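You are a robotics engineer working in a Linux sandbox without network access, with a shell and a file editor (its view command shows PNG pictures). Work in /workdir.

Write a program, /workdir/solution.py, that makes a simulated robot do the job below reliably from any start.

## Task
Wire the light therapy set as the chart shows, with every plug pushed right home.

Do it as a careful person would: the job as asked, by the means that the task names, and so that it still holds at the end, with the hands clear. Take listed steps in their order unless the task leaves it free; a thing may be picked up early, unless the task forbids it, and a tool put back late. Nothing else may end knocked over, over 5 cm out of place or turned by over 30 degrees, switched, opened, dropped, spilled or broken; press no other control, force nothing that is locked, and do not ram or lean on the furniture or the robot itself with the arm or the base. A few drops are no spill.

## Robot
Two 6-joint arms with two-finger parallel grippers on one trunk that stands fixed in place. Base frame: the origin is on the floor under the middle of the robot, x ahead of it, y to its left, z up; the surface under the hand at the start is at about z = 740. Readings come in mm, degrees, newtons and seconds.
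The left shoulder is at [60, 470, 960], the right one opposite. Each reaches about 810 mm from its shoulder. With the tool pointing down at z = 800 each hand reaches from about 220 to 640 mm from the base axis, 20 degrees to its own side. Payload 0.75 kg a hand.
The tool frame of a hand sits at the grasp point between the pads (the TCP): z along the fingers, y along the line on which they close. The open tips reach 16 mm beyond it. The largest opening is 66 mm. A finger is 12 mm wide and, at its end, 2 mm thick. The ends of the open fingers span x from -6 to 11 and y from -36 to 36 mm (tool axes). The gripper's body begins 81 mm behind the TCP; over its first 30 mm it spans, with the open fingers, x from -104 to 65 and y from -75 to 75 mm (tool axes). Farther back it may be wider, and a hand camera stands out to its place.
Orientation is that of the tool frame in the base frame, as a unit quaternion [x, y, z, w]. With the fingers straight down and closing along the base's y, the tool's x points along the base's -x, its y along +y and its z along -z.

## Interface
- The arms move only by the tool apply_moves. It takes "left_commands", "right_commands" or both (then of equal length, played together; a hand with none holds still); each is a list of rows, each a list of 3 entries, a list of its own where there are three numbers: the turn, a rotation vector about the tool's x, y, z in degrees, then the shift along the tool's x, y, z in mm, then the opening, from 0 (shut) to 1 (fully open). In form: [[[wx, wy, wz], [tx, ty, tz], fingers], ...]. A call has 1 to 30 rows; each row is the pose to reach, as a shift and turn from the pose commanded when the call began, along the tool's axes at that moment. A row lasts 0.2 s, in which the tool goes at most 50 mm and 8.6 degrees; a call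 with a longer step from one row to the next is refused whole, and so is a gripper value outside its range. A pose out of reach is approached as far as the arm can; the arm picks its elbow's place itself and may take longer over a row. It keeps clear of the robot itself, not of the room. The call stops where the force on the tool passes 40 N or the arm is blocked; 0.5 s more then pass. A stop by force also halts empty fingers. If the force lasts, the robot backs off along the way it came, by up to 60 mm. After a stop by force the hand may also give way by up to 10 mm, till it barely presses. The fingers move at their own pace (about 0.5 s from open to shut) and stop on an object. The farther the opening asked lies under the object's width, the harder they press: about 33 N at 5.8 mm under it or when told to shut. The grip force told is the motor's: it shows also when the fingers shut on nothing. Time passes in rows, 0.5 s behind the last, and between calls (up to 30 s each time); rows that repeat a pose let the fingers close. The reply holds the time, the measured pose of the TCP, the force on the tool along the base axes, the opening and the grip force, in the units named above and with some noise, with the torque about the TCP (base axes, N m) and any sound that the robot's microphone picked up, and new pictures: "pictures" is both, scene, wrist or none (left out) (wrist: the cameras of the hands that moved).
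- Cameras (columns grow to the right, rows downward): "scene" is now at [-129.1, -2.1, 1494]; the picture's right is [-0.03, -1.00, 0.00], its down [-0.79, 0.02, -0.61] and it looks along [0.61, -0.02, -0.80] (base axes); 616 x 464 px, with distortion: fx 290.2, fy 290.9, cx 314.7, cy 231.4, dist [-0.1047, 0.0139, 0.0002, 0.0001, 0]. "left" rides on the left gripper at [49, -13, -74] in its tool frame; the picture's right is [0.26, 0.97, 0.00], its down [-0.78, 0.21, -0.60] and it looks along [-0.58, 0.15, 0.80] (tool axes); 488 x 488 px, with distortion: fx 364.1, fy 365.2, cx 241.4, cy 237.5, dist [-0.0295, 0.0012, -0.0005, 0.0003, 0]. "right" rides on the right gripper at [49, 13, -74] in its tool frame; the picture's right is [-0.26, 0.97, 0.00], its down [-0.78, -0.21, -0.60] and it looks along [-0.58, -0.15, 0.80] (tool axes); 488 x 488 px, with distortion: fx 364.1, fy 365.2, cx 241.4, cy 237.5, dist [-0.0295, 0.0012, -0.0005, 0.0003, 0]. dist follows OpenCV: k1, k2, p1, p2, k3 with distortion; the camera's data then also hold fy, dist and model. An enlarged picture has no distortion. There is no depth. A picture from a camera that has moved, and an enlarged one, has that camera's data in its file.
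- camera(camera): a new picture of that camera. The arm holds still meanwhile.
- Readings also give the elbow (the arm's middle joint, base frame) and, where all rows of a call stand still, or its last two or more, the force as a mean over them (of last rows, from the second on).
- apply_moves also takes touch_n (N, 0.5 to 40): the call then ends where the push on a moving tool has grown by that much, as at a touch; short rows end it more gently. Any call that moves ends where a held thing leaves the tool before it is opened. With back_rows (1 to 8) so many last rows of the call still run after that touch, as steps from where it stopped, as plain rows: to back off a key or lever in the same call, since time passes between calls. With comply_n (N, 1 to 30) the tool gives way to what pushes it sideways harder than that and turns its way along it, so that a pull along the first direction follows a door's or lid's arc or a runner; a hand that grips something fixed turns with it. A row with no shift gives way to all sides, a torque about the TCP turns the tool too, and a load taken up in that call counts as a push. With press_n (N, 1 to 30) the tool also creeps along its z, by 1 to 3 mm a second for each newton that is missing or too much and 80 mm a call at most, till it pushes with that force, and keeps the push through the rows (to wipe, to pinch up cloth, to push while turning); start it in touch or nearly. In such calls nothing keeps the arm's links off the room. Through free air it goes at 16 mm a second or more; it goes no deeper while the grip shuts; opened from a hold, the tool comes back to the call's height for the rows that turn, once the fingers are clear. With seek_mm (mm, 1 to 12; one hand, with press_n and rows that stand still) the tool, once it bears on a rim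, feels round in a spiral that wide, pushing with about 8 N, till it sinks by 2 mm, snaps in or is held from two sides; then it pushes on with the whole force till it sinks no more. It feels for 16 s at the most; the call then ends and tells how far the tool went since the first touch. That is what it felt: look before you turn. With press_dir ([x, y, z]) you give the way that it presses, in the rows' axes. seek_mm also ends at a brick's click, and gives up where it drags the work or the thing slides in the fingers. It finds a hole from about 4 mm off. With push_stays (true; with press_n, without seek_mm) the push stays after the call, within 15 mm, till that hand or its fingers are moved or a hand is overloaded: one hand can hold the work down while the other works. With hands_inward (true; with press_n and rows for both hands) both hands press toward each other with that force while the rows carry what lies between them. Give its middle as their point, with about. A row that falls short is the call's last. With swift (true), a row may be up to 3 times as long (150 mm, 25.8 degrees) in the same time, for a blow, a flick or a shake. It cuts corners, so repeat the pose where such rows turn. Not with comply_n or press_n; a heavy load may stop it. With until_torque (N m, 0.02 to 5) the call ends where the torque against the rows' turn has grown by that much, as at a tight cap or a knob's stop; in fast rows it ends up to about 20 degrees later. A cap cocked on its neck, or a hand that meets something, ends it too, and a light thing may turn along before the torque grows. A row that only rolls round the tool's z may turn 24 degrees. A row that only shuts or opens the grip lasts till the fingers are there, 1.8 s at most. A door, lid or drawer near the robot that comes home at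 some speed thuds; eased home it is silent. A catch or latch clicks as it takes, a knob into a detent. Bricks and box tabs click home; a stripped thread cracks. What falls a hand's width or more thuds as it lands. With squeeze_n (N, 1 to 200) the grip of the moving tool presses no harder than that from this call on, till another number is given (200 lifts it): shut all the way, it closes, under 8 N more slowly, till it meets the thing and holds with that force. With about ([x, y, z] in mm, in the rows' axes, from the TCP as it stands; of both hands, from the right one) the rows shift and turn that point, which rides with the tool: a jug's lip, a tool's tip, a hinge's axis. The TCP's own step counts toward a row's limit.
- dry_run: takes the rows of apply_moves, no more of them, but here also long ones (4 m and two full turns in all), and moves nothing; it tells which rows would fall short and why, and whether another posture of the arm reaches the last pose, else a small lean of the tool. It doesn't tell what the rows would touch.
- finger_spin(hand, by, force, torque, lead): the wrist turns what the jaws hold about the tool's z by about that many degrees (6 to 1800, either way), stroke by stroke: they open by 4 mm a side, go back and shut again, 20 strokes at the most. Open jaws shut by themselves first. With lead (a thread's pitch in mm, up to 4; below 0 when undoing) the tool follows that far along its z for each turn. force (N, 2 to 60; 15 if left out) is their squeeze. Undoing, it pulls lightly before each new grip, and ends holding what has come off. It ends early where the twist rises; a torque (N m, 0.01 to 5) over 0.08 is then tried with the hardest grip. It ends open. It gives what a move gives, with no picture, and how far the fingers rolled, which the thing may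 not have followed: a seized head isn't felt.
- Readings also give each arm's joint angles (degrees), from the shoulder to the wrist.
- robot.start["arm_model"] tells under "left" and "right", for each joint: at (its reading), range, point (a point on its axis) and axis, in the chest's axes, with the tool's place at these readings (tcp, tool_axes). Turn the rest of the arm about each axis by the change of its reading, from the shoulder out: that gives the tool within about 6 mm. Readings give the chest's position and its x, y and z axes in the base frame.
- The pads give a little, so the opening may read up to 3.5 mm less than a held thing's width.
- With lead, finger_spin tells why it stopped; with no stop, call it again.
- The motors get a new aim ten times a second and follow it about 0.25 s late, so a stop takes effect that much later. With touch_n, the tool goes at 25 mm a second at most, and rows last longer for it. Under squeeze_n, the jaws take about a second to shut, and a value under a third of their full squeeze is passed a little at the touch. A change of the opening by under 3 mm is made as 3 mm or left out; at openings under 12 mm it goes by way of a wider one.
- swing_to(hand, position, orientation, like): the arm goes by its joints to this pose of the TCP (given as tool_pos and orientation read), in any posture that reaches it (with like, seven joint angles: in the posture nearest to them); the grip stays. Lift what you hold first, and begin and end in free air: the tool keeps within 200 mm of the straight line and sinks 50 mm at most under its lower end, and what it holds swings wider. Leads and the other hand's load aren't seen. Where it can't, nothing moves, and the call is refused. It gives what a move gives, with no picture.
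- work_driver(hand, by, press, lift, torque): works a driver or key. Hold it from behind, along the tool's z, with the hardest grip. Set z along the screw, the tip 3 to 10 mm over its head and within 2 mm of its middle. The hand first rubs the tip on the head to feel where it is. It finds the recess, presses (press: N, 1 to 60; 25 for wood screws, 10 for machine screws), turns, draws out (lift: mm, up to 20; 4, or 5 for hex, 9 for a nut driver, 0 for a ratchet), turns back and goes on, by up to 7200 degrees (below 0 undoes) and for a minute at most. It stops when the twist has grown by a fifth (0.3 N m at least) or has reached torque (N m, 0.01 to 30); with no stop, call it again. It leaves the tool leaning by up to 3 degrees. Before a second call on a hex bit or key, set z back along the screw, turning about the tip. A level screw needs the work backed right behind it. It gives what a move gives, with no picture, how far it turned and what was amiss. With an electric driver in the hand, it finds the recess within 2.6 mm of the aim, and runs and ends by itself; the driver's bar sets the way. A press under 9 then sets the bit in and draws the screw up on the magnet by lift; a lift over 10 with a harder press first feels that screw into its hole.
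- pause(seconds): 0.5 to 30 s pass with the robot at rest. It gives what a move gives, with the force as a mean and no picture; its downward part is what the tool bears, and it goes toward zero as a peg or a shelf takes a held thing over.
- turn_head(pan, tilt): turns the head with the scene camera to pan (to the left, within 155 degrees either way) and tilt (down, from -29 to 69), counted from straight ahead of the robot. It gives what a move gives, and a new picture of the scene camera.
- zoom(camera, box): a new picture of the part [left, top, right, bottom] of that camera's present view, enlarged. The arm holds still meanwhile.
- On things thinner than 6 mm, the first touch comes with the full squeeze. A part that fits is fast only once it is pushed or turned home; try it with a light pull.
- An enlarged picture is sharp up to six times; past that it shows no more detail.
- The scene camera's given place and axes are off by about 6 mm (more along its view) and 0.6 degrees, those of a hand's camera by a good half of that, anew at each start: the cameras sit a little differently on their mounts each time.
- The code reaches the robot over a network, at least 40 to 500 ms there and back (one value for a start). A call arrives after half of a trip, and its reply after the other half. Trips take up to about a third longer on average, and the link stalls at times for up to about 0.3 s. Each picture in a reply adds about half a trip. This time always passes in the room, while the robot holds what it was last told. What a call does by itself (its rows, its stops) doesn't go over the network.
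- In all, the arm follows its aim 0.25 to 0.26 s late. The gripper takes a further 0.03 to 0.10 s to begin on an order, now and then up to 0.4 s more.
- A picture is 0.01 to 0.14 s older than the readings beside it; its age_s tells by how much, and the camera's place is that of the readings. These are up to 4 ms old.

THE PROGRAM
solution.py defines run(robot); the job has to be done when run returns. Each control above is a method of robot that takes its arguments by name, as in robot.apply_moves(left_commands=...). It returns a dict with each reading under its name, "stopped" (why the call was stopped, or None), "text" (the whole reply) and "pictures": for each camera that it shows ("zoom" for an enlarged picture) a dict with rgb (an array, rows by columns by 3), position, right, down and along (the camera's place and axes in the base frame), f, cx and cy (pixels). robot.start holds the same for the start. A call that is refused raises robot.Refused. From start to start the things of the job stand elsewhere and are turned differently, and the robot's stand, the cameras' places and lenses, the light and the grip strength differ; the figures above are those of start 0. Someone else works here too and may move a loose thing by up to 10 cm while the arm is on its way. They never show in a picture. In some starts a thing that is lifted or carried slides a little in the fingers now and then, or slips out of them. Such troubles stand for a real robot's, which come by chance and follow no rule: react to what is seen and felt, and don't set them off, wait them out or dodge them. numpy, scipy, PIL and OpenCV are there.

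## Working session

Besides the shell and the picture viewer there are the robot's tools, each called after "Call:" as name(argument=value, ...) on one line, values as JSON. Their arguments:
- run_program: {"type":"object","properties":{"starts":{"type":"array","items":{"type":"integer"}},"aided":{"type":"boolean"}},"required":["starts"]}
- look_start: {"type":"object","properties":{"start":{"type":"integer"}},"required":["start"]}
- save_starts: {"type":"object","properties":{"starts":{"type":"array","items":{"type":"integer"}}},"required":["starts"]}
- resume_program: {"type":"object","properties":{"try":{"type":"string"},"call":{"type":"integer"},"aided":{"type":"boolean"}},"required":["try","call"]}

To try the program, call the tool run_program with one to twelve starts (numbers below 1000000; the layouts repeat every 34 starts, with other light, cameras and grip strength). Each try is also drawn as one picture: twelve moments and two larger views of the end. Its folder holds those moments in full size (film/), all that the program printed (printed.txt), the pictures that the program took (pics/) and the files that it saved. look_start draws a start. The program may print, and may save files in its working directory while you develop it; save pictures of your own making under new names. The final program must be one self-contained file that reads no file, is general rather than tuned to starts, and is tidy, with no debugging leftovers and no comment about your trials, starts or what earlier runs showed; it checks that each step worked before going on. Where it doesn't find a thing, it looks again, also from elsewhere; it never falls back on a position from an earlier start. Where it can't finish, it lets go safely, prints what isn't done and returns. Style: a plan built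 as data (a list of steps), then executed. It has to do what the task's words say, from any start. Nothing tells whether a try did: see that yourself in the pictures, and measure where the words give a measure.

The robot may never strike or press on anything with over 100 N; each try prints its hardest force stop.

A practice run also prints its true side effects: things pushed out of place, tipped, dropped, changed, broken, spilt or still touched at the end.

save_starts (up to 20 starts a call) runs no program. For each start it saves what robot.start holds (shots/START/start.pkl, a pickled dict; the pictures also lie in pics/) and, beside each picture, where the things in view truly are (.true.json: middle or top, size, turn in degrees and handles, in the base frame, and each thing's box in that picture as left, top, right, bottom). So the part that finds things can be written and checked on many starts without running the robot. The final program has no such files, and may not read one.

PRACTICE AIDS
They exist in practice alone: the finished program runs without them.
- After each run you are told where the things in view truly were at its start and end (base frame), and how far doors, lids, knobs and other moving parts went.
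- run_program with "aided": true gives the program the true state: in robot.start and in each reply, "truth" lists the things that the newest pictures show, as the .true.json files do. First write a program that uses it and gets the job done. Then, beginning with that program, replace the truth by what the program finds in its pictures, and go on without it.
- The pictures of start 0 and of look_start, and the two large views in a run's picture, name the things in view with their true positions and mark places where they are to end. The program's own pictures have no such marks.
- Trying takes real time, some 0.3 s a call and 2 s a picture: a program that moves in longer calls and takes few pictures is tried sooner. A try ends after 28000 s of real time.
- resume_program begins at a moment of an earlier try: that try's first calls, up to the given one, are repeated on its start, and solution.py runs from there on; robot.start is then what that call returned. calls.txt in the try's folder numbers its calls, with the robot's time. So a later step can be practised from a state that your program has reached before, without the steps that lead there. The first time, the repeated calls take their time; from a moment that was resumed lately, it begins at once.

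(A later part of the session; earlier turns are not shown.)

```bash
cd /workdir && cat src/a_geom.py src/b_arm.py src/c_view.py
```

```text
import contextlib
import itertools
import math
from collections import Counter, namedtuple

import cv2
import numpy as np
from scipy.optimize import least_squares
from scipy.spatial.transform import Rotation

# ---------------------------------------------------------------- geometry

UP = np.array([0.0, 0.0, 1.0])


def unit(v):
    v = np.asarray(v, float)
    return v / (np.linalg.norm(v, axis=-1, keepdims=True) + 1e-12)


def norm(v):
    return float(np.linalg.norm(v))


def turn(degrees):
    """Rotation matrix of a rotation vector."""
    return cv2.Rodrigues(np.radians(np.asarray(degrees, float)))[0]


def turn_of(matrix):
    return np.degrees(Rotation.from_matrix(matrix).as_rotvec())


def wrap(degrees):
    return (degrees + 180.0) % 360.0 - 180.0


def heading(v):
    return math.degrees(math.atan2(v[1], v[0]))


class Pose:
    """A rigid frame: rotation R and origin p."""

    def __init__(self, R=None, p=(0, 0, 0)):
        self.R = np.eye(3) if R is None else np.asarray(R, float)
        self.p = np.asarray(p, float)

    @staticmethod
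    def level(p, yaw):
        return Pose(turn([0, 0, yaw]), p)

    @staticmethod
    def small(x):
        """The frame with shift x[:3] and rotation vector x[3:]."""
        return Pose(turn(x[3:]), x[:3])

    def __mul__(self, other):
        return Pose(self.R @ other.R, self.R @ other.p + self.p)

    def __call__(self, points):
        return np.asarray(points, float) @ self.R.T + self.p

    def inverse(self):
        return Pose(self.R.T, -self.R.T @ self.p)

    def vector(self):
        return np.r_[self.p, turn_of(self.R)]

    def moved(self, shift):
        """Shifted along the base axes."""
        return Pose(self.R, self.p + shift)

    def ahead(self, x, y=0.0, z=0.0):
        """Shifted along its own axes."""
        return Pose(self.R, self([x, y, z]))

    def turned(self, degrees):
        """Turned about its own z."""
        return Pose(self.R @ turn([0, 0, degrees]), self.p)

    def toward(self, other, part):
        return Pose(self.R @ turn(turn_of(self.R.T @ other.R) * part), self.p + (other.p - self.p) * part)

    @property
    def yaw(self):
        return heading(self.R[:, 0])


def steps_between(start, goal, shift, degrees):
    return max(1, math.ceil(norm(goal.p - start.p) / shift), math.ceil(norm(turn_of(start.R.T @ goal.R)) / degrees))


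def rolled(pose, degrees):
    return pose * Pose(turn([degrees, 0, 0]))


def upright(pose, up=UP):
    """The same pose, rolled about its x so that its z is as near `up` as can be."""
    y = unit(np.cross(up, pose.R[:, 0]))
    return Pose(np.c_[pose.R[:, 0], y, np.cross(pose.R[:, 0], y)], pose.p)


def hand_frame(pitch, roll=0.0):
    """Tool axes in a frame whose x is the way a plug points: fingers down, swung forward by
    pitch and rolled about the plug, with the camera behind."""
    return Pose(turn([roll, 0, 0]) @ turn([0, -pitch, 0]) @ np.diag([-1.0, 1.0, -1.0]))


# ---------------------------------------------------------------- arms

SIDE = {"left": 1, "right": -1}
UPPER_ARM, FOREARM, HAND = np.array([60.0, 0.0, 300.0]), 300.0, 200.0
FULL_OPENING, FULL_SQUEEZE = 66.0, 200
JOINT_STIFFNESS = np.array([1.3, 4.6, 4.0, 0.7, 0.9, 0.4])  # N m a degree
JOINT_SAG = np.array([0, 2.9, 1.8, 6.0, 2.0, 0])  # degrees for each metre of the hand's lever
JOINT_FRICTION = np.array([0.3, 0, 0.45, 0.17, 0.17, 0.3])  # degrees by which a moving joint trails its aim
LOAD_FRICTION = np.array([0, 1.5, 0, 0, 0, 0])  # the same, for each metre of the hand's lever
FINGER = np.array([(-6, 0, 16), (6, 0, 16), (-6, 2, 16), (6, 2, 16),
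                   (-23, 6, -55), (23, 6, -55), (-6, 20, -55), (22, 30, -55)], float)
PALM = np.array([(x, y, z) for x in np.linspace(-104, 65, 8) for y in np.linspace(-75, 75, 7) for z in (-81, -111)]
                + [(68, y, -62) for y in (-35, 35)])
DECK_EDGE = np.array([157.0, 0.0, 823.0])  # the robot keeps these balls (middle, radius) round its hand off its own deck
HAND_BALLS = np.array([(0, 35, -78, 63), (0, -35, -78, 63), (68, 0, -78, 19), (-26, 0, -30, 81), (-16, 0, -183, 78)], float)


def fingers(opening):
    """The corners of the finger on the tool's +y side, and of the other."""
    return [(FINGER + [0, opening / 2, 0]) * [1, side, 1] for side in (1, -1)]


def shoulder(side):
    return np.array([60.0, 470.0 * side, 960.0])


def forward(side, q):
    R = turn([0, 0, -side * q[0]]) @ turn([0, q[1], 0])
    p = shoulder(side) + R @ UPPER_ARM
    R = R @ turn([0, q[2], 0])
    p = p + R[:, 2] * FOREARM
    R = R @ turn([0, 0, -side * q[3]]) @ turn([0, q[4], 0])
    return Pose(R @ turn([0, 0, -side * q[5]]), p + R[:, 2] * HAND)


def inverse(side, pose):
    """Joint angles for a tool pose, with the elbow up and the wrist bent down."""
    w = pose.p - pose.R[:, 2] * HAND - shoulder(side)
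    upper, crank = norm(UPPER_ARM), math.atan2(UPPER_ARM[0], UPPER_ARM[2])
    bend = math.acos(np.clip((w @ w - upper ** 2 - FOREARM ** 2) / (2 * upper * FOREARM), -1, 1))
    lean = math.atan2(math.hypot(w[0], w[1]), w[2])
    lean -= math.atan2(FOREARM * math.sin(bend), upper + FOREARM * math.cos(bend))
    arm = np.array([-side * heading(w), math.degrees(lean - crank), math.degrees(bend + crank)])
    M = (turn([0, 0, heading(w)]) @ turn([0, arm[1] + arm[2], 0])).T @ pose.R
    wrist = np.array([-side * heading(M[:, 2]), math.degrees(math.acos(np.clip(M[2, 2], -1, 1))),
                      -side * heading([-M[2, 0], M[2, 1]])])
    return np.r_[arm, wrist]


class Setback(Exception):
    """A step went wrong; it may be tried again."""


class Link:
    """The robot, with its latest readings and what it has heard."""

    def __init__(self, robot):
        self.robot, self.last, self.snaps = robot, robot.start, 0

    def call(self, name, **arguments):
        try:
            reply = getattr(self.robot, name)(**arguments)
        except self.robot.Refused as refusal:
            raise Setback(f"{name} was refused: {refusal}") from refusal
        record(name, arguments, reply)
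        if "left_tool_pos" in reply:
            self.last = reply
        self.snaps += sum("snap" in line for line in reply["text"].splitlines() if line.startswith("heard"))
        return reply


class Arm:
    """One arm: its calibrated kinematics, and moves that allow for its soft joints and their friction."""

    def __init__(self, link, name):
        self.link, self.name, self.side = link, name, SIDE[name]
        self.offsets, self.mount = np.zeros(6), np.zeros(6)
        self.bias, self.friction = np.zeros(6), JOINT_FRICTION.copy()
        self.aim, self.aim_known, self.opening = self.joints(), False, FULL_OPENING
        self.wide = View(link.last["pictures"][name])
        self.lens = self.reading().inverse() * self.wide.camera

    def value(self, key):
        return self.link.last[f"{self.name}_{key}"]

    def reading(self):
        return Pose(Rotation.from_quat(self.value("orientation")).as_matrix(), self.value("tool_pos"))

    def joints(self):
        return inverse(self.side, self.reading())

    def pose(self):
        """Where the tool truly is."""
        return forward(self.side, self.joints() + self.offsets)

    def solve(self, pose):
        """The joint readings at which the tool truly has this pose."""
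        return inverse(self.side, pose) - self.offsets

    def strain(self, pose):
        """How awkward a pose is: 0 for an easy one, infinite where the arm can't work in it."""
        q = self.solve(pose)
        x, _, z = np.maximum(forward(self.side, q)(HAND_BALLS[:, :3]) - DECK_EDGE, 0).T
        deck = (np.hypot(x, z) - HAND_BALLS[:, 3]).min()
        room = np.array([67 - q[1], q[2] - 22, 150 - abs(q[3]), q[4] - 11, 122 - q[4], 170 - abs(q[5]), deck - 12])
        return math.inf if room.min() < 0 else float(np.sum((np.maximum(18 - room, 0) / 9) ** 2))

    def look(self, points=None, least=150):
        """A picture from the hand's camera, enlarged round some points if they are given."""
        if points is None:
            picture = self.link.call("camera", camera=self.name)["pictures"][self.name]
        else:
            self.wide.camera = self.pose() * Pose.small(self.mount) * self.lens
            picture = self.link.call("zoom", camera=self.name, box=self.wide.box_round(points, least))["pictures"]["zoom"]
        return self.view(picture)

    def view(self, picture):
        view = View(picture)
        view.joints = inverse(self.side, view.camera * self.lens.inverse())
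        view.tool = forward(self.side, view.joints + self.offsets)
        view.camera = view.tool * Pose.small(self.mount) * self.lens
        return view

    def hide_fingers(self, view, both=True):
        """Mark what the fingers cover; the one on the camera's side always counts."""
        near, far = fingers(self.value("width") + (1.5 if self.opening == 0 else 0))[::-self.side]
        for finger in (near, far) if both else (near,):
            view.hide(view.tool(finger))
        return view

    def send(self, aims, **options):
        """Play joint aims as rows, with rows put in between where a step is too long."""
        poses, rows = [forward(self.side, self.aim)], []
        for q in aims:
            start, goal = poses[-1], forward(self.side, q)
            count = steps_between(start, goal, 45, 8)
            poses += [start.toward(goal, k / count) for k in range(1, count + 1)]
        for first in range(0, len(poses) - 1, 30):
            steps = [(poses[first].inverse() * pose).vector() for pose in poses[first + 1:first + 31]]
            rows = [[step[3:].tolist(), step[:3].tolist(), self.opening / FULL_OPENING] for step in steps]
            self.check(self.link.call("apply_moves", **{f"{self.name}_commands": rows}, **options))
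        self.aim = aims[-1]

    def check(self, reply):
        """A move that was stopped or fell short leaves the arm's aim about where the arm is."""
        if reply["stopped"] or "out of reach" in reply["text"]:
            self.aim, self.aim_known = self.joints(), False
            raise Setback(f"the {self.name} arm did not get where it was sent")

    def levers(self, q, point):
        """How far (m) a point that rides with the tool moves for a radian of each joint."""
        local = forward(self.side, q + self.offsets).inverse()(point)
        shifts = [forward(self.side, q + self.offsets + d)(local) - point for d in np.eye(6) * 0.01]
        return np.array(shifts) / 1000 / math.radians(0.01)

    def follow(self, poses, push=None, learn=True):
        """Go through the poses, each joint's aim leading it by its sag and friction. Push is a force
        and the point at which it is to act. In free air, what is left of the miss corrects the leads."""
        q, aims, way = self.joints(), [], np.zeros(6)
        for pose in poses:
            goal, lever = self.solve(pose), self.levers(self.solve(pose), pose([0, 0, -100]))[:, 2]
            way = np.clip(way + (goal - q) / 0.08, -1, 1)
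            aims.append(goal + JOINT_SAG * lever + self.bias + way * (self.friction + LOAD_FRICTION * abs(lever)))
            if push is not None:
                aims[-1] += self.levers(goal, push[1]) @ push[0] / JOINT_STIFFNESS
            q = goal
        self.send(aims + aims[-1:])
        trace("      leads", _N[0], self.name, int(learn and push is None), *q, *way, *lever, *(self.aim - self.joints()), *self.bias, *self.friction)
        if learn and push is None:
            miss = np.clip(q - self.joints(), -0.6, 0.6)
            self.bias += 0.25 * miss
            self.friction += 0.15 * miss * way

    def swing(self, pose):
        """Go by the joints to a pose, after which the aim is known exactly."""
        aim = self.solve(pose)
        reading = forward(self.side, aim)
        self.check(self.link.call("swing_to", hand=self.name, position=reading.p.tolist(), like=list(self.value("joint angles")),
                                  orientation=Rotation.from_matrix(reading.R).as_quat().tolist()))
        self.aim, self.aim_known = aim, True

    def line(self, goal, step):
        """Poses along the straight line to a goal; the hand turns as evenly moving joints turn it."""
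        start, q, end = self.pose(), self.joints(), self.solve(goal)
        count = max(steps_between(start, goal, step, 6), math.ceil(abs(end - q).max() / 8))
        return [Pose(forward(self.side, q + (end - q) * part + self.offsets).R, start.p + (goal.p - start.p) * part)
                for part in np.arange(1, count + 1) / count]

    def go(self, goal, step=30.0, **options):
        self.follow(self.line(goal, step), **options)

    def grip(self, opening, squeeze=FULL_SQUEEZE):
        self.opening = opening
        self.send([self.aim] * (3 if squeeze == FULL_SQUEEZE else 10), squeeze_n=squeeze)

# ---------------------------------------------------------------- pictures and edge models

class View:
    """A picture with its camera."""

    def __init__(self, picture):
        self.image = picture["rgb"].astype(np.float32)
        u, _, vt = np.linalg.svd(np.array([picture["right"], picture["down"], picture["along"]], float).T)
        self.camera = Pose(u @ vt, picture["position"])
        self.f = np.array([picture["f"], picture.get("fy", picture["f"])])
        self.centre = np.array([picture["cx"], picture["cy"]])
        self.dist = np.array(picture.get("dist", np.zeros(5)), float)
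        self.size = np.array(self.image.shape[1::-1])
        self.hidden = np.zeros(self.image.shape[:2], np.uint8)

    def project(self, points):
        local = (np.asarray(points, float) - self.camera.p) @ self.camera.R
        x = local[..., :2] / np.maximum(local[..., 2:], 1e-3)
        r2 = np.minimum((x * x).sum(-1, keepdims=True), 3.0)
        k1, k2, p1, p2 = self.dist[:4]
        x = x * (1 + k1 * r2 + k2 * r2 * r2 + 2 * (x @ [p2, p1])[..., None]) + r2 * [p2, p1]
        return x * self.f + self.centre

    def ray(self, pixels):
        pixels = np.asarray(pixels, float)
        x = ((pixels - self.centre) / self.f).reshape(-1, 1, 2)
        x = cv2.undistortPoints(x, np.eye(3), self.dist).reshape(-1, 2)
        return unit(np.c_[x, np.ones(len(x))] @ self.camera.R.T).reshape(pixels.shape[:-1] + (3,))

    def on_level(self, pixels, z):
        ray = self.ray(pixels)
        return self.camera.p + ray * ((z - self.camera.p[2]) / np.minimum(ray[..., 2:], -1e-3))

    def scale(self):
        """Pixels to the millimetre on the table, in the middle of the picture."""
        return self.f[0] / norm(self.on_level(self.size / 2, TABLE) - self.camera.p)

    def shows(self, pixels, margin=2):
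        return ((pixels > margin) & (pixels < self.size - 1 - margin)).all(-1)

    def hide(self, points, margin=2):
        """Mark what a convex body covers, so far as its points lie before the camera."""
        points = points[self.camera.inverse()(points)[:, 2] > 12]
        if len(points):
            hull = cv2.convexHull(np.clip(self.project(points), -3e4, 3e4).astype(np.int32))
            cv2.fillConvexPoly(self.hidden, hull, 1)
            cv2.polylines(self.hidden, [hull], True, 1, 2 * margin + 1)

    def open_at(self, pixels):
        u, v = np.moveaxis(np.clip(np.round(pixels), 0, self.size - 1).astype(int), -1, 0)
        return self.shows(pixels) & (self.hidden[v, u] == 0)

    def box_round(self, points, least):
        """A box of the picture's own shape, at least so many pixels wide, that holds these points."""
        pixels = self.project(points)
        low, high = pixels.min(0), pixels.max(0)
        half = self.size / 2 * min(1.0, max(least / self.size[0], *((high - low) / self.size)))
        middle = np.clip((low + high) / 2, half, self.size - half)
        return np.round(np.r_[middle - half, middle + half]).astype(int).tolist()

    def sample(self, pixels, image=None):
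        pixels = pixels.astype(np.float32)
        return cv2.remap(self.image if image is None else image, pixels[..., 0], pixels[..., 1],
                         cv2.INTER_LINEAR, borderMode=cv2.BORDER_REPLICATE)

    def level_grid(self, middle, extent, z, cell):
        """Points of a level, round a middle and so far as the picture covers them, with their pixels."""
        corners = self.on_level(self.size * [(0, 0), (0, 1), (1, 0), (1, 1)], z)[:, :2]
        low = np.maximum(np.subtract(middle[:2], extent), corners.min(0))
        high = np.maximum(np.minimum(np.add(middle[:2], extent), corners.max(0)), low + cell)
        x, y = np.meshgrid(*(np.arange(a, b, cell) for a, b in zip(low, high)), indexing="ij")
        points = np.dstack([x, y, np.full(x.shape, z)])
        return points, self.project(points)
```

```bash
cd /workdir && cat src/d_fit.py src/e_things.py
```

```text
# A model is a list of (points, colour): a convex shape, and the way the colour
# changes from inside its outline to outside (all zeros: it may change any way).

def ring(x, radius, sides=32):
    angle = np.arange(sides) * 2 * np.pi / sides
    return np.c_[np.full(sides, float(x)), radius * np.cos(angle), radius * np.sin(angle)]


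def lathe(profile, sides):
    return np.vstack([ring(x, radius, sides) for x, radius in profile])


def plate(half_width, low, high):
    """An upright rectangle from the point low = (x, z) to high."""
    return np.array([[x, y, z] for x, z in (low, high) for y in (-half_width, half_width)], float)


def casing(depth, width, height, feet=3.0, radius=4.5):
    """A box with rounded edges, from the foot of its front face's middle."""
    ways = unit([w for w in np.ndindex(3, 3, 3) if any(w)])
    core = np.array([depth, width, height - feet]) / 2 - radius
    corners = [(core + ways * radius) * (np.array(s) * 2 - 1) for s in np.ndindex(2, 2, 2)]
    return np.vstack(corners) + [depth / 2, 0, (height + feet) / 2]


def outline(view, model, pose, spacing=3.0, solid=False):
    """Points along the model's outlines: in its own frame, in the picture, and the outward
    direction and colour change at each. The shapes of a solid hide each other's outlines."""
    parts, hulls = [], []
    for points, colour in model:
        pixels = np.clip(view.project(pose(points)), -1e4, 1e4)
        order = cv2.convexHull(pixels.astype(np.float32), returnPoints=False)[:, 0]
        order = np.append(order, order[0])
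        length = np.r_[0, np.cumsum(np.linalg.norm(np.diff(pixels[order], axis=0), axis=1) + 1e-6)]
        count = int(np.clip(length[-1] / spacing, 8, 300))
        at = (np.arange(count) + 0.5) * length[-1] / count
        here = np.array([np.interp(at, length, points[order, k]) for k in range(3)]).T
        along = unit(np.diff(points[order], axis=0))[np.searchsorted(length, at) - 1]
        seen = view.project(pose(here))
        tangent = unit(view.project(pose(here + 0.1 * along)) - seen)
        parts.append(np.c_[here, seen, tangent[:, 1], -tangent[:, 0], np.tile(unit(colour), (count, 1)),
                           np.full(count, len(parts))])
        hulls.append(pixels[order].astype(np.float32))
    rows = np.vstack(parts)
    if solid:
        rows = rows[[all(k == row[10] or cv2.pointPolygonTest(hull, tuple(row[3:5]), True) < -2
                         for k, hull in enumerate(hulls)) for row in rows]]
    return rows[:, :3], rows[:, 3:5], rows[:, 5:7], rows[:, 7:10], rows[:, 10].astype(int)


def nearest_edges(view, pixels, outward, colours, reach):
    """How far out the picture's edge lies from each outline point, and how clear it is (0 to 1)."""
    steps = np.arange(-reach - 2, reach + 2.1, 0.5)
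    strip = view.sample(pixels[:, None] + steps[None, :, None] * outward[:, None])
    strip = cv2.GaussianBlur(strip, (0, 1), 1.5)
    change = strip[:, 2:] - strip[:, :-2]
    change = np.where(colours.any(1)[:, None], (change * colours[:, None]).sum(2), np.linalg.norm(change, axis=2))
    steps, rows = steps[1:-1], np.arange(len(pixels))
    best = (change * np.exp(-0.5 * (steps / reach) ** 2))[:, 1:-1].argmax(1) + 1
    before, peak, after = (change[rows, best + k] for k in (-1, 0, 1))
    offset = steps[best] + 0.5 * np.clip(0.5 * (before - after) / np.minimum(before - 2 * peak + after, -1e-6), -1, 1)
    return offset, np.clip((peak - 3) / 8, 0, 1) * view.open_at(pixels)


class Match:
    """A model fitted to a picture's edges. Sigma is how far each of the pose's six values may stray."""

    def __init__(self, view, model, pose, sigma, reaches=(10, 6, 4, 3, 2, 2), solid=False, prior=None):
        prior, stiffness = prior or pose, np.diag(1 / np.square(sigma))
        for reach in reaches:
            points, pixels, outward, colours, self.shape = outline(view, model, pose, solid=solid)
            offset, clear = nearest_edges(view, pixels, outward, colours, reach)
            slopes = np.array([((view.project((pose * Pose.small(d))(points)) - pixels) * outward).sum(1) / 0.01
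                               for d in np.eye(6) * 0.01]).T
            strayed, step = (prior.inverse() * pose).vector(), np.zeros(6)
            for width in np.geomspace(reach * 1.5, max(0.8, reach / 4), 6):
                weight = 0.2 * clear / (1 + ((offset - slopes @ step) / width) ** 2) ** 2
                self.firmness = slopes.T @ (slopes * weight[:, None])
                step = np.linalg.solve(self.firmness + stiffness, slopes.T @ (weight * offset) - stiffness @ strayed)
            pose = pose * Pose.small(step)
        self.pose, self.pixels, self.miss = pose, pixels, offset - slopes @ step
        self.agree, self.open = clear * np.exp(-0.5 * (self.miss / 0.8) ** 2), view.open_at(pixels)

    def share(self, shape=None):
        """The part of the outline, or of one shape's, that the picture bears out. What is
        hidden doesn't count, so long as a third is in view."""
        chosen = np.ones(len(self.shape), bool) if shape is None else self.shape == shape
        return float(self.agree[chosen].sum()) / max(self.open[chosen].sum(), chosen.sum() / 3, 1)

    def support(self):
        """The part of the whole outline, hidden or not, that the picture bears out."""
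        return float(self.agree.mean())


def slide(view, model, pose, reach, solid=False):
    """The pose swung round the camera, by up to `reach` pixels, to where the outline fits best."""
    _, pixels, outward, colours, _ = outline(view, model, pose, solid=solid)
    image = cv2.GaussianBlur(view.image, (0, 0), 2.0)
    slopes = np.dstack([cv2.Sobel(image, -1, 1, 0), cv2.Sobel(image, -1, 0, 1)]) / 8
    slopes *= (view.hidden[..., None] == 0) / (np.linalg.norm(slopes, axis=2, keepdims=True) + 5)
    slopes = np.pad(slopes, ((2 * reach,) * 2, (2 * reach,) * 2, (0, 0)))
    score = np.zeros((2 * reach + 1,) * 2, np.float32)
    near = view.shows(pixels, 1 - reach)
    if not near.any():
        return pose
    for (u, v), way, colour in zip(np.round(pixels[near]).astype(int), outward[near], colours[near]):
        window = slopes[v + reach:v + 3 * reach + 1, u + reach:u + 3 * reach + 1]
        score += np.maximum(window @ np.outer(way, colour).ravel().astype(np.float32), 0) ** 2
    row, column = np.unravel_index(score.argmax(), score.shape)
    middle = pixels[near].mean(0)
    swing = turn(np.degrees(np.cross(view.ray(middle), view.ray(middle + [column - reach, row - reach]))))
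    return Pose(swing @ pose.R, swing @ (pose.p - view.camera.p) + view.camera.p)


# ---------------------------------------------------------------- the things on the table

TABLE, BOARD_TOP = 740.0, 749.0
SOCKET_HEIGHT, DISC_RADIUS, PLUG_RADIUS, CORD_RADIUS = 30.0, 10.6, 7.5, 2.0
PIN_LENGTH = {"black": 10.0, "blue": 30.0, "yellow": 14.0, "red": 30.0}
HOLE_RADIUS = {"black": 3.15, "blue": 3.6, "yellow": 2.15, "red": 3.6}
ON_TABLE = (15, 15, 0.01, 0.01, 0.01, 10)  # how far a device may lie from a first guess
LIGHTER, DARKER, EITHER = (1, 1, 1), (-1, -1, -1), (0, 0, 0)
TO_WHITE = {"black": LIGHTER, "blue": (1, 0.6, 0), "yellow": (0, 0, 1), "red": (0, 1, 1), "purple": (1, 1.3, 0.4)}
TO_PLAIN = {"black": LIGHTER, "blue": (1, 0, -1), "yellow": (0, -1, 1), "red": (-1, 1, 0)}


def tint(image, colour):
    """How surely (0 to 1) each pixel has this colour."""
    r, g, b = np.moveaxis(image, -1, 0)
    ramps = {
        "red": lambda: [((r - np.maximum(g, b)) / (r + 20), 0.28, 0.45)],
        "blue": lambda: [((b - r) / (b + 20), 0.2, 0.4)],
        "yellow": lambda: [((np.minimum(r, g) - b) / (r + 20), 0.27, 0.4)],
        "purple": lambda: [((np.minimum(r + 10, b - 15) - g) / (b + 20), 0.05, 0.12)],
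        "wooden": lambda: [(r / (b + 1), 1.12, 1.18)],
        "dark": lambda: [((r + g + b) / 3 + 3 * np.maximum(g - b - 4, 0), 135, 100)],
        "black": lambda: [(image.max(-1) + 1.5 * abs(r - b), 175, 130), ((2 * g + 50) / (r + b + 50), 1.11, 1.06)],
    }[colour]()
    return np.prod([np.clip((x - no) / (yes - no), 0, 1) for x, no, yes in ramps], axis=0, dtype=np.float32)


def plug_model(colour):
    """Body and sleeve of a plug; its frame is at the body's front, with x along the pin."""
    return [(lathe([(0, 6.5), (-1, PLUG_RADIUS), (-27, PLUG_RADIUS), (-28, 6.7)], 16), TO_PLAIN[colour]),
            (lathe([(-28, 4.5), (-38, 3.0)], 24), TO_PLAIN[colour])]


def socket_model(colour):
    """The printed disc, the hole, and the bright rim round it."""
    return [(ring(0, DISC_RADIUS), TO_WHITE[colour]), (ring(0, HOLE_RADIUS[colour]), LIGHTER),
            (ring(0, HOLE_RADIUS[colour] + 0.8), np.negative(TO_WHITE[colour]))]


class Device:
    """A box with sockets; its frame is at the foot of its front face's middle, with x into it.
    The beacon is a colour and a point by which it is first picked out. It keeps the colours of
    the plugs whose pins have entered it and of those that are home, and how far pushes have slid it."""

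    def __init__(self, name, size, sockets, marks, beacon, shade=DARKER, board=None):
        self.name, self.size, self.sockets, self.beacon = name, size, sockets, beacon
        self.blocks = [(0, size[0], 0, size[1] / 2, size[2])] + ([board] if board else [])
        self.shapes = [(casing(*size), shade)] + marks
        self.pose, self.best_fit, self.entered, self.home, self.slid = None, 0.0, set(), set(), 0.0

    @property
    def model(self):
        """Its shapes, with what shows of its sockets and the bodies of the plugs that are home."""
        parts = {colour: socket_model(colour)[:1 if colour in self.entered else 3] for colour in self.sockets}
        parts.update({colour: plug_model(colour)[:1] for colour in self.home})
        return self.shapes + [(points + self.place(colour), change) for colour in parts for points, change in parts[colour]]

    def place(self, colour):
        return np.array([0, self.sockets[colour], SOCKET_HEIGHT])

    def socket(self, colour):
        return self.pose.ahead(*self.place(colour))

    def solids(self):
        """Blocks (front, back, middle, half width, top) that hold the device and the plugs that are home in it."""
        return self.blocks + [(-38, 0, self.sockets[colour], PLUG_RADIUS, SOCKET_HEIGHT + PLUG_RADIUS) for colour in self.home]

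    def clearance(self, points):
        x, y, z = self.pose.inverse()(points).T
        return np.min([np.max([front - x, x - back, abs(y - middle) - half, z - top], axis=0)
                       for front, back, middle, half, top in self.solids()], axis=0)

    def hide_in(self, view):
        """Mark what the device and its plugs cover."""
        for front, back, _, half, top in self.blocks:
            view.hide(self.pose(np.mgrid[front:back:8j, -half:half:12j, 0:top:8j].reshape(3, -1).T))
        for colour in self.home:
            view.hide(self.socket(colour)(lathe([(0, PLUG_RADIUS + 1), (-28, PLUG_RADIUS + 1), (-38, 4)], 12)))


def light_panel(colour):
    diodes = plate(49.4, (38.2, 64.5), (54.4, 140.5))
    return Device(f"{colour} panel", (85, 110, 60), {colour: 0}, [(diodes, TO_WHITE[colour])],
                  (colour, diodes.mean(0)), board=(38, 70, 0, 55, 146))


def therapy_set():
    band, display = plate(104.3, (0, 60.2), (0, 79.3)), plate(29.7, (0, 57.8), (0, 77.7))
    devices = [Device("controller", (120, 220, 85), {"black": 78, "blue": 26, "yellow": -26, "red": -78},
                      [(band, TO_WHITE["purple"])], ("purple", band.mean(0))),
               light_panel("blue"), light_panel("red"),
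               Device("timer", (85, 90, 85), {"yellow": 0}, [(display, LIGHTER)], ("yellow", [0, 0, SOCKET_HEIGHT])),
               Device("power pack", (100, 90, 62), {"black": 0}, [], ("dark", [45, 0, 40]), shade=LIGHTER)]
    return {device.name: device for device in devices}


def on_table(points):
    x, y = points[..., 0], points[..., 1]
    return (x > 225) & (x < 760) & (abs(y) < 640)


def find_device(views, device, others):
    """The best fit of a device round the patches of its beacon's colour, or None."""
    colour, point = device.beacon
    found = []
    for view in views:
        mask = cv2.morphologyEx((tint(view.image, colour) > 0.5).astype(np.uint8), cv2.MORPH_CLOSE, np.ones((3, 3)))
        size = max(round(view.scale() * (21 if colour == "dark" else 6.5)), 2)
        mask = cv2.morphologyEx(mask, cv2.MORPH_OPEN, np.ones((size, size)))
        _, _, stats, middles = cv2.connectedComponentsWithStats(mask)
        places = [view.on_level(middles[k + 1], TABLE + point[2]) for k in np.argsort(-stats[1:, cv2.CC_STAT_AREA])]
        places = [p for p in places if on_table(p) and all(other.clearance([p])[0] > 10 for other in others)]
        for place in places[:5]:
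            for yaw in range(-48, 49, 16):
                pose = slide(view, device.model, Pose.level(place, yaw).ahead(*np.negative(point)), 16)
                found.append((Match(view, device.model, settle_on_table(view.camera, pose), ON_TABLE, (8, 5, 3)), view))
    matches = [Match(view, device.model, match.pose, ON_TABLE, (3, 2, 2)) for match, view in
               sorted(found, key=lambda pair: -pair[0].support())[:4]]
    return max(matches, key=Match.support, default=None)


def track_device(views, device):
    """The best fit of a device near where it last stood."""
    guess = Pose.level([*device.pose.p[:2], TABLE], device.pose.yaw)
    return max((Match(view, device.model, settle_on_table(view.camera, slide(view, device.model, guess, 16)), ON_TABLE, (6, 4, 2, 2))
                for view in views), key=Match.support)


def settle_on_table(camera, pose):
    """The level pose on the table that looks the same from this camera."""
    return Pose.level(camera.p + (pose.p - camera.p) * (TABLE - camera.p[2]) / (pose.p[2] - camera.p[2]), pose.yaw)


# Zones (from x, to x, from |y|, to |y|, weight) in which a lead's colour counts for or against a find.
PLUG_PATTERN = [(-13, 13, 0, 6, 0.75), (-28, -16, 0, 2.2, 0.25), (-13, 13, 10.5, 15, -0.7), (18, 25, 0, 7, -0.3),
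                (-28, -20, 6, 11, -0.2)]
CORD_PATTERN = [(-9, 9, 0, 1.6, 1.0), (-9, 9, 4.5, 14, -2.0)]


def spot(view, colour, pattern, middle, extent, z, cell):
    """The level poses at which a pattern fits the patches of one colour, with their scores, best first."""
    points, pixels = view.level_grid(middle, extent, z, cell)
    chart = tint(view.sample(pixels, cv2.GaussianBlur(view.image, (0, 0), 0.7)), colour) * view.open_at(pixels)
    steps = np.arange(-round(30 / cell), round(30 / cell) + 1) * cell
    window, yaws, scores = np.dstack(np.meshgrid(steps, steps, indexing="ij")), np.arange(0, 360, 10), []
    for yaw in yaws:
        x, y = np.moveaxis(window @ turn([0, 0, yaw])[:2, :2], -1, 0)
        zones = [((x > back) & (x < front) & (abs(y) >= near) & (abs(y) < far), weight)
                 for back, front, near, far, weight in pattern]
        scores.append(cv2.filter2D(chart, -1, sum(zone * weight / zone.sum() for zone, weight in zones).astype(np.float32)))
    best, way, found = np.max(scores, axis=0) * on_table(points), np.argmax(scores, axis=0), []
    while best.max() > 0.5 and len(found) < 40:
        i, j = np.unravel_index(best.argmax(), best.shape)
        found.append((float(best[i, j]), Pose.level(points[i, j], yaws[way[i, j]])))
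        cv2.circle(best, (int(j), int(i)), int(14 / cell), 0, -1)
    return found


def share_of(colour, view, points):
    """How much of a patch of points has this colour."""
    return float(tint(view.sample(view.project(points)[None]), colour).mean())


def grounded(view, pose, radius):
    """A round thing seen at this pose, set on the board or on the table, with the doubt as to which it lies on."""
    beside = [(x, side * (radius + y), -radius) for x in (-8, 0, 8) for y in (6, 11) for side in (1, -1)]
    on_board = share_of("wooden", view, pose(beside))
    level = (BOARD_TOP if on_board > 0.5 else TABLE) + radius
    return Pose(pose.R, view.on_level(view.project(pose.p), level)), min(on_board, 1 - on_board)


def spot_plugs(view, colour, middle, extent, cell):
    found = spot(view, colour, PLUG_PATTERN, middle, extent, BOARD_TOP + PLUG_RADIUS, cell)
    return [(score, grounded(view, pose, PLUG_RADIUS)[0].ahead(14)) for score, pose in found[:6]]


def spot_cords(view, colour, middle, extent, cell):
    return [grounded(view, pose, CORD_RADIUS) for _, pose in spot(view, colour, CORD_PATTERN, middle, extent, BOARD_TOP, cell)]


def cord_across(view, colour, plug):
    """The colour of another lead's cord that lies across a plug where the fingers would take it, or None."""
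    top = plug([(x, y, PLUG_RADIUS + 1) for x in range(-27, -5) for y in (-3, 0, 3)])
    share, other = max((share_of(other, view, top), other) for other in PIN_LENGTH if other != colour)
    return other if share > 0.12 else None


def cord_over_pin(view, colour, plug, heights=(6,)):
    """Whether another lead's coloured cord crosses a plug's pin at one of these heights above it."""
    patches = [[(x, y, z) for x in range(int(PIN_LENGTH[colour]) + 4) for y in range(-8, 9, 2)] for z in heights]
    seen = view.sample(view.project(plug(patches)))
    vivid = np.ptp(seen, axis=-1) > 60
    return any((tint(seen, other) * vivid).sum(1).max() > 14 for other in PIN_LENGTH if other not in (colour, "black"))


def match_plug(view, colour, pose, sigma, reach):
    """Fit a plug near a pose, trying its facets in several positions."""
    model = plug_model(colour)
    start = slide(view, model, pose, reach, solid=True)
    rough = Match(view, model, start, sigma, (14, 10, 6, 4), solid=True, prior=pose)
    return max((Match(view, model, rolled(rough.pose, roll), sigma, (4, 3, 2, 2), solid=True, prior=rolled(pose, roll))
                for roll in (-7.5, 0, 7.5)), key=lambda match: match.share(0))
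```

```bash
cd /workdir && cat src/f_bench.py src/g_plan.py src/h_cal.py src/j_run.py
```

```text
class Bench:
    """The devices on the table, and the latest pictures of it."""

    def __init__(self):
        self.devices, self.views = therapy_set(), []

    def room(self, points):
        """How near these points come to a device or to a plug that is home."""
        return min((device.clearance(points).min() for device in self.devices.values() if device.pose), default=math.inf)

    def masked(self, view):
        for device in self.devices.values():
            device.hide_in(view)
        return view

    def locate(self, views):
        """Bring the devices' places up to date; gives the names of those that aren't seen."""
        placed = []
        for device in self.devices.values():
            matches = [track_device(views, device)] if device.pose else []
            if not matches or matches[0].share() < 0.8 * device.best_fit:
                matches += filter(None, [find_device(views, device, placed)])
            match = max(matches, key=Match.support, default=None)
            trace("survey", device.name, len(matches), match and (match.pose.p, round(match.pose.yaw, 1), round(match.share(), 2)))
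            if match and match.share() > 0.38:
                device.pose, device.best_fit = match.pose, max(match.share(), 0.9 * device.best_fit)
                placed.append(device)
        return [name for name, device in self.devices.items() if device not in placed]

    def loose_plugs(self, colour):
        """The plugs of one colour that the pictures show lying about, with their scores, surest first."""
        found = []
        for view in self.views:
            for score, pose in spot_plugs(view, colour, (470, 0), (250, 620), 1.5):
                if self.room([pose.ahead(-14, 0, -5).p]) > -5:
                    match = Match(view, plug_model(colour), pose, (3, 3, 0.1, 0.1, 0.1, 8), (3, 2, 2), solid=True)
                    found.append((score + 0.3 * match.share(0), match.pose))
        plugs = []
        for score, pose in sorted(found, key=lambda pair: -pair[0]):
            if score > 0.75 and all(norm(pose([-14, 0, 0]) - other([-14, 0, 0])) > 13 for _, other in plugs):
                trace("  candidate", colour, score, pose.p, pose.yaw)
                plugs.append((score, pose))
        return [(score, pose) for score, pose in plugs[:2] if score > plugs[0][0] - 0.2]

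    def free_spots(self, colour):
        """Places and headings at which a plug can be laid on flat, bare ground, with their clutter."""
        grid = np.dstack([*np.meshgrid(np.arange(230, 560, 2.0), np.arange(-400, 400, 2.0), indexing="ij"),
                          np.full((165, 400), BOARD_TOP)])
        image = np.zeros(grid.shape, np.float32)
        for view in reversed(self.views):
            pixels = view.project(grid)
            image[view.open_at(pixels)] = view.sample(pixels)[view.open_at(pixels)]
        clutter = np.max([tint(image, "dark" if shade == "black" else shade) * (0.5 if shade == colour else 1)
                          for shade in PIN_LENGTH], axis=0)
        wood = tint(image, "wooden")
        patch = np.array([(x, y, 0) for x in range(-44, int(PIN_LENGTH[colour]) + 8, 2) for y in range(-20, 21, 2)])
        for x, y, yaw in itertools.product(range(300, 500, 15), range(-240, 241, 20), range(-90, 91, 30)):
            points = Pose.level([x, y, BOARD_TOP], yaw)(patch)
            i, j = np.clip(np.round((points[:, :2] - grid[0, 0, :2]) / 2).astype(int), 0, [164, 399]).T
            on_board = wood[i, j].mean()
            cost = 60 * clutter[i, j].mean() + 15 * min(on_board, 1 - on_board)
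            if cost < 6 and self.room(points[::7]) > 15:
                yield cost, Pose.level([x, y, (BOARD_TOP if on_board > 0.5 else TABLE) + PLUG_RADIUS], yaw)


# ---------------------------------------------------------------- choosing grips

GRIP_BACK = 17.0  # from the front of a plug's body to where the fingers hold it
PICK_OPENING, HOVER = 21.0, 65.0
PITCHES, ROLLS = range(5, 41, 5), range(-32, 33, 8)
TWIST = 16.0  # how far a plug is rolled to either side while it is pushed
CORD_REACH = 390.0

Way = namedtuple("Way", "effort arm pitch roll")


def tips_under(pitch, depth):
    """The tool at a pitch, with the lowest edge of its fingertips so deep under the origin."""
    tilt = math.radians(pitch)
    return hand_frame(pitch).ahead(0, 0, -16 - (6 * abs(math.sin(tilt)) - depth) / math.cos(tilt))


def plug_grip(pitch):
    """The tool in the frame of a lying plug, with the fingertips just clear of what it lies on."""
    return tips_under(pitch, PLUG_RADIUS - 0.7).moved([-GRIP_BACK, 0, 0])


def cord_grip(pitch):
    """The tool in the frame of a lying cord, with the fingertips brushing what it lies on."""
    return tips_under(pitch, CORD_RADIUS + 0.8)


def facing(point, yaw, pitch, roll, distance):
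    """The tool pose that has a point in the middle of its camera's picture."""
    return (Pose.level(point, yaw) * hand_frame(pitch, roll)).ahead(*(np.array([0.62, 0, -0.78]) * distance - [49, 0, -74]))


class Planner:
    """Weighs poses of the hands for the arms' reach and for the room round them."""

    def __init__(self, arms, bench):
        self.arms, self.bench = arms, bench

    def clearance(self, tool, opening):
        """The hand's distance from the nearest device, or its body's from the board."""
        points = tool(np.vstack([PALM, *fingers(opening), *[(f[:4] + f[4:]) / 2 for f in fingers(opening)]]))
        return min(self.bench.room(points), points[:len(PALM), 2].min() - BOARD_TOP)

    def effort(self, arm, tools, opening=PICK_OPENING):
        """How awkward the worst of these poses is; infinite if one of them can't be taken."""
        strain = max(arm.strain(tool) for tool in tools)
        if strain == math.inf:
            return strain
        room = min(self.clearance(tool, opening) for tool in tools)
        return math.inf if room < 3 else strain + (max(10 - room, 0) / 4) ** 2

    def pick_effort(self, arm, tool):
        return self.effort(arm, [tool, tool.ahead(0, 0, -HOVER), tool.moved([0, 0, 50])])

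    def insert_effort(self, arm, socket, colour, grip, roll):
        home = rolled(socket, roll)
        tools = [home.ahead(-PIN_LENGTH[colour] - 45) * grip, (home * grip).ahead(0, 0, -45)]
        tools += [rolled(home.ahead(3), twist) * grip for twist in (-0.7 * TWIST, 0.7 * TWIST)]
        return self.effort(arm, tools) + (roll / 25) ** 2

    def vantage(self, arms, point, yaw, pitches, distance):
        """The arm and pose from which a hand's camera most easily faces a point."""
        stances = [(arm, facing(point, yaw - swing * arm.side, pitch, 0, distance))
                   for pitch in pitches for swing in (0, 15, -15, 30, 45) for arm in arms]
        efforts = [max(self.effort(arm, [tool], FULL_OPENING), 1) for arm, tool in stances]
        if min(efforts) == math.inf:
            raise Setback("no hand's camera can be brought to face the place")
        return stances[int(np.argmin(efforts))]

    def ways_in(self, socket, colour):
        """The ways of holding a plug with which it can be put into a socket, easiest first."""
        ways = []
        for arm, pitch in itertools.product(self.arms, PITCHES):
            effort, roll = min((self.insert_effort(arm, socket, colour, plug_grip(pitch), roll), roll) for roll in ROLLS)
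            if effort < math.inf:
                ways.append(Way(effort + ((pitch - 22) / 15) ** 2, arm, pitch, roll))
        return sorted(ways, key=lambda way: way.effort)

    def best_way(self, plug, ways):
        """The easiest of these ways once taking up the plug is counted in."""
        return min((way._replace(effort=way.effort + self.pick_effort(way.arm, plug * plug_grip(way.pitch))) for way in ways),
                   key=lambda way: way.effort)

    def ferry(self, colour, plugs, ways):
        """The arm, plug, pitch and spot for laying a plug where one of the ways can take it, or None."""
        takes = [(self.pick_effort(arm, plug * plug_grip(pitch)) + ((pitch - 20) / 30) ** 2, arm, plug, pitch)
                 for arm in self.arms for plug in plugs for pitch in range(-30, 51, 10)]
        takes = sorted((take for take in takes if take[0] < math.inf), key=lambda take: take[0])[:8]
        if not takes:
            return None
        anchors = [device.socket(colour).p for device in self.bench.devices.values() if colour in device.entered]
        least, best = math.inf, None
        for cost, place in sorted(self.bench.free_spots(colour), key=lambda pair: pair[0]):
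            if cost + ways[0].effort > least or any(norm(place.p - anchor) > CORD_REACH for anchor in anchors):
                continue
            cost += max(self.best_way(place.turned(yaw), ways[:3]).effort for yaw in (-20, 20))
            for effort, arm, plug, pitch in takes:
                total = cost + effort + norm(place.p - plug.p) / 100 + abs(wrap(place.yaw - plug.yaw)) / 60
                if total < least and (total := total + self.pick_effort(arm, place * plug_grip(pitch))) < least:
                    least, best = total, (arm, plug, pitch, place)
        return best

    def spot_under(self, arm, colour, held):
        """The free spot close under a held plug at which it is most easily laid down, or None."""
        plug = arm.pose() * held
        near = [(cost + norm((place.p - plug.p)[:2]) / 15 + abs(wrap(place.yaw - plug.yaw)) / 30, place)
                for cost, place in self.bench.free_spots(colour) if norm((place.p - plug.p)[:2]) < 70]
        costs = [(cost + self.pick_effort(arm, place * held.inverse()) / 2, place) for cost, place in near]
        cost, place = min(costs, key=lambda pair: pair[0], default=(math.inf, None))
        return place if cost < math.inf else None

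    def holds_to_draw(self, colour, plug, socket):
        """Holds (cost, cord pose, shift) for drawing a lead into the open: by the cord behind a
        plug that can't be taken or, failing that, by the cord nearest to the table's edge."""
        for view in self.bench.views:
            for cord, doubt in spot_cords(view, colour, (400, 0), (155, 500), 1.5):
                yield 10 * doubt + 12 + abs(cord.p[0] - 265) / 10, cord, np.array([max(490 - cord.p[0], 60), 0, 0])
                if plug:
                    x, y, _ = plug.inverse()(cord.p)
                    askew = abs(math.sin(math.radians(cord.yaw - plug.yaw)))
                    end = plug([-60, 0, 0]) + [0, np.clip(socket.p[1] - plug.p[1], -40, 40), 0]
                    shift = np.array([np.clip(end[0], 310, 420), end[1], plug.p[2]]) - plug.p
                    yield 10 * doubt + abs(x + 70) / 25 + abs(y) / 10 + 3 * askew, cord, shift

    def holds_to_uncover(self, colour, plug, close_view):
        """Holds for lifting a cord off another lead's plug: beside the plug, to be laid
        down sideways and toward the cord's own sockets, so that it slackens."""
        sockets = np.mean([device.socket(colour).p for device in self.bench.devices.values() if colour in device.sockets], axis=0)
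        for view in [close_view] + self.bench.views:
            for cord, doubt in spot_cords(view, colour, plug.p, (90, 90), 1.0):
                x, y, _ = plug.inverse()(cord.p)
                under_fingers = cord([(along, aside, 0) for along in range(-10, 11, 2) for aside in range(-14, 15, 2)])
                clutter = max(share_of(other, view, under_fingers) for other in PIN_LENGTH if other not in (colour, "black"))
                inward, across = unit((sockets - cord.p) * [1, 1, 0]), cord.R[:, 1]
                if clutter < 0.05 and abs(y) > 16:
                    shift = math.copysign(65, across @ inward) * across + 25 * inward
                    yield 10 * doubt + 100 * clutter + math.hypot(x + 15, y) / 12, cord, shift

    def haul(self, colour, holds):
        """The arm, cord pose, pitch and shift for the easiest of these holds."""
        options = []
        for cost, cord, shift in sorted(holds, key=lambda hold: hold[0])[:12]:
            for arm, yaw, pitch, part in itertools.product(self.arms, (0, 180), (0, 20, -20), (1, 0.75, 0.5)):
                tool = cord.turned(yaw) * cord_grip(pitch)
                effort = self.pick_effort(arm, tool) + self.effort(arm, [tool.moved(shift * part + 30 * UP)])
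                options.append((cost + effort + abs(pitch) / 20 + 8 * (1 - part), arm, cord.turned(yaw), pitch, shift * part))
        cost, *best = min(options, key=lambda option: option[0], default=(math.inf,))
        if cost == math.inf:
            raise Setback(f"the {colour} cord can't be got hold of")
        return best


# ---------------------------------------------------------------- calibration

# Yaw, pitch, roll and distance of the left hand's camera; the right one's are their mirror images.
CONTROLLER_STANCES = [(0, 10, 0, 300), (-50, 20, 0, 270), (-25, 38, 0, 230), (0, 28, -22, 210), (0, 28, 22, 210),
                      (-15, 15, 0, 190), (15, 25, 15, 220)]
OUTER_STANCES = [(0, 0, 0, 250), (-30, 12, 0, 190), (20, 5, 20, 190)]


class Calibration:
    """Finds the offsets of the arms' joints and of the three cameras, from views of devices that stand still."""

    def __init__(self, arms, head, devices):
        self.arms, self.head, self.devices = arms, head, devices
        self.sights, self.hands = {arm: [] for arm in arms}, {arm: [] for arm in arms}
        self.rough = self.places = [device.pose for device in devices]
        self.likely = np.array(([3] * 9 + [0.4] * 3) * 2 + [6, 6, 9, 1, 1, 1] + [2.5, 2.5, 1.5] * len(devices))
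        self.adopt(np.zeros(len(self.likely)))

    def add(self, arm, index):
        """Take a picture of one of the devices and, if it is made out, fit the offsets anew."""
        view, model = arm.look(), self.devices[index].model
        hand = Match(view, [(finger, LIGHTER) for finger in fingers(FULL_OPENING)], view.tool,
                     (3, 3, 3, 0.4, 0.4, 0.4), (16, 10, 5, 3, 2))
        arm.hide_fingers(view)
        start = slide(view, model, self.places[index], 70 if len(self.sights[arm]) < 2 else 40)
        match = Match(view, model, start, (15, 15, 15, 5, 5, 5), (14, 10, 6, 4, 3, 2, 2))
        trace("cal", self.devices[index].name, round(match.share(), 2), (self.places[index].inverse() * match.pose).vector(), round(hand.share(), 2))
        if match.share() > 0.45:
            spread = np.linalg.inv(match.firmness + 1e-3 * np.eye(6)) + np.diag(np.square([0.5] * 3 + [0.2] * 3))
            weight = np.linalg.cholesky(np.linalg.inv(spread)).T
            self.sights[arm].append((index, view.joints, view.camera.inverse() * match.pose, weight))
            self.hands[arm].append((arm.lens * view.camera.inverse() * hand.pose).p)
            self.adopt(least_squares(self.misses, self.values, loss="soft_l1", f_scale=2, ftol=1e-4).x)
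            trace("   ", self.values, round(float(np.sum(self.misses(self.values) ** 2)), 1))

    def adopt(self, values):
        self.values, self.head_mount = values, Pose.small(values[24:30])
        for arm, part in zip(self.arms, values[:24].reshape(2, 12)):
            arm.offsets, arm.mount = part[:6], part[6:]
        self.places = [self.corrected(place) * Pose.level([x, y, 0], yaw)
                       for place, (x, y, yaw) in zip(self.rough, values[30:].reshape(-1, 3))]

    def corrected(self, place):
        """Where a thing stands that the head's camera, taken as it is read, showed at this place."""
        head = self.head * self.head_mount
        return settle_on_table(head, head * self.head.inverse() * place)

    def misses(self, values):
        self.adopt(values)
        misses = [values / self.likely]
        for arm in filter(self.sights.get, self.arms):
            mount = Pose.small(arm.mount)
            misses.append(mount(np.median(self.hands[arm], axis=0)) / 0.8)
            for index, q, sight, weight in self.sights[arm]:
                seen = forward(arm.side, q + arm.offsets) * mount * arm.lens * sight
                misses.append(weight @ (self.places[index].inverse() * seen).vector())
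        return np.concatenate(misses)


# ---------------------------------------------------------------- the plan

# The chart joins each socket of the controller to the device that takes the lead of its colour. The ends
# are listed in the order of work, with the plug of the coiled lead (near or far) that is taken for the first.
WIRING = [("black", "power pack", "controller", "far"), ("blue", "blue panel", "controller", "near"),
          ("yellow", "controller", "timer", "near"), ("red", "red panel", "controller", "near")]

# A step's action gives whether it is done; it is called till it is, so many rounds at the most.
Step = namedtuple("Step", "aim action arguments rounds vital")


def make_plan():
    sockets = [(name, colour, first) for colour, *names, first in WIRING for name in names]
    return ([Step("find the devices", Job.survey, (), 3, True), Step("calibrate the arms", Job.calibrate, (), 4, True)]
            + [Step(f"{colour} plug home in the {name}", Job.connect, (name, colour, first), 12, False)
               for name, colour, first in sockets]
            + [Step(f"{colour} plug home in the {name}", Job.confirm, (name, colour), 8, False)
               for name, colour, _ in sorted(sockets, key=lambda socket: socket[0])]
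            + [Step("hands clear", Job.withdraw, (), 3, False)])


def carry_out(job, step):
    job.tries.clear()
    for _ in range(step.rounds):
        trace("STEP", step.action.__name__, step.arguments, _N[0], job.link.last.get("clock"))
        dump(job, step)  # dev
        try:
            if step.action(job, *step.arguments):
                return True
        except Setback as setback:
            trace("SETBACK", setback)
            job.let_go()
    return False


def run(robot):
    job, plan = Job(robot), make_plan()
    done = {step.aim: False for step in plan}
    plan = resume(job, plan)  # dev
    for step in plan:
        done[step.aim] = carry_out(job, step)
        if step.vital and not done[step.aim]:
            done[plan[-1].aim] = carry_out(job, plan[-1])
            break
    undone = [aim for aim, reached in done.items() if not reached]
    print("Not done: " + "; ".join(undone) if undone else "All eight plugs are home.")
```

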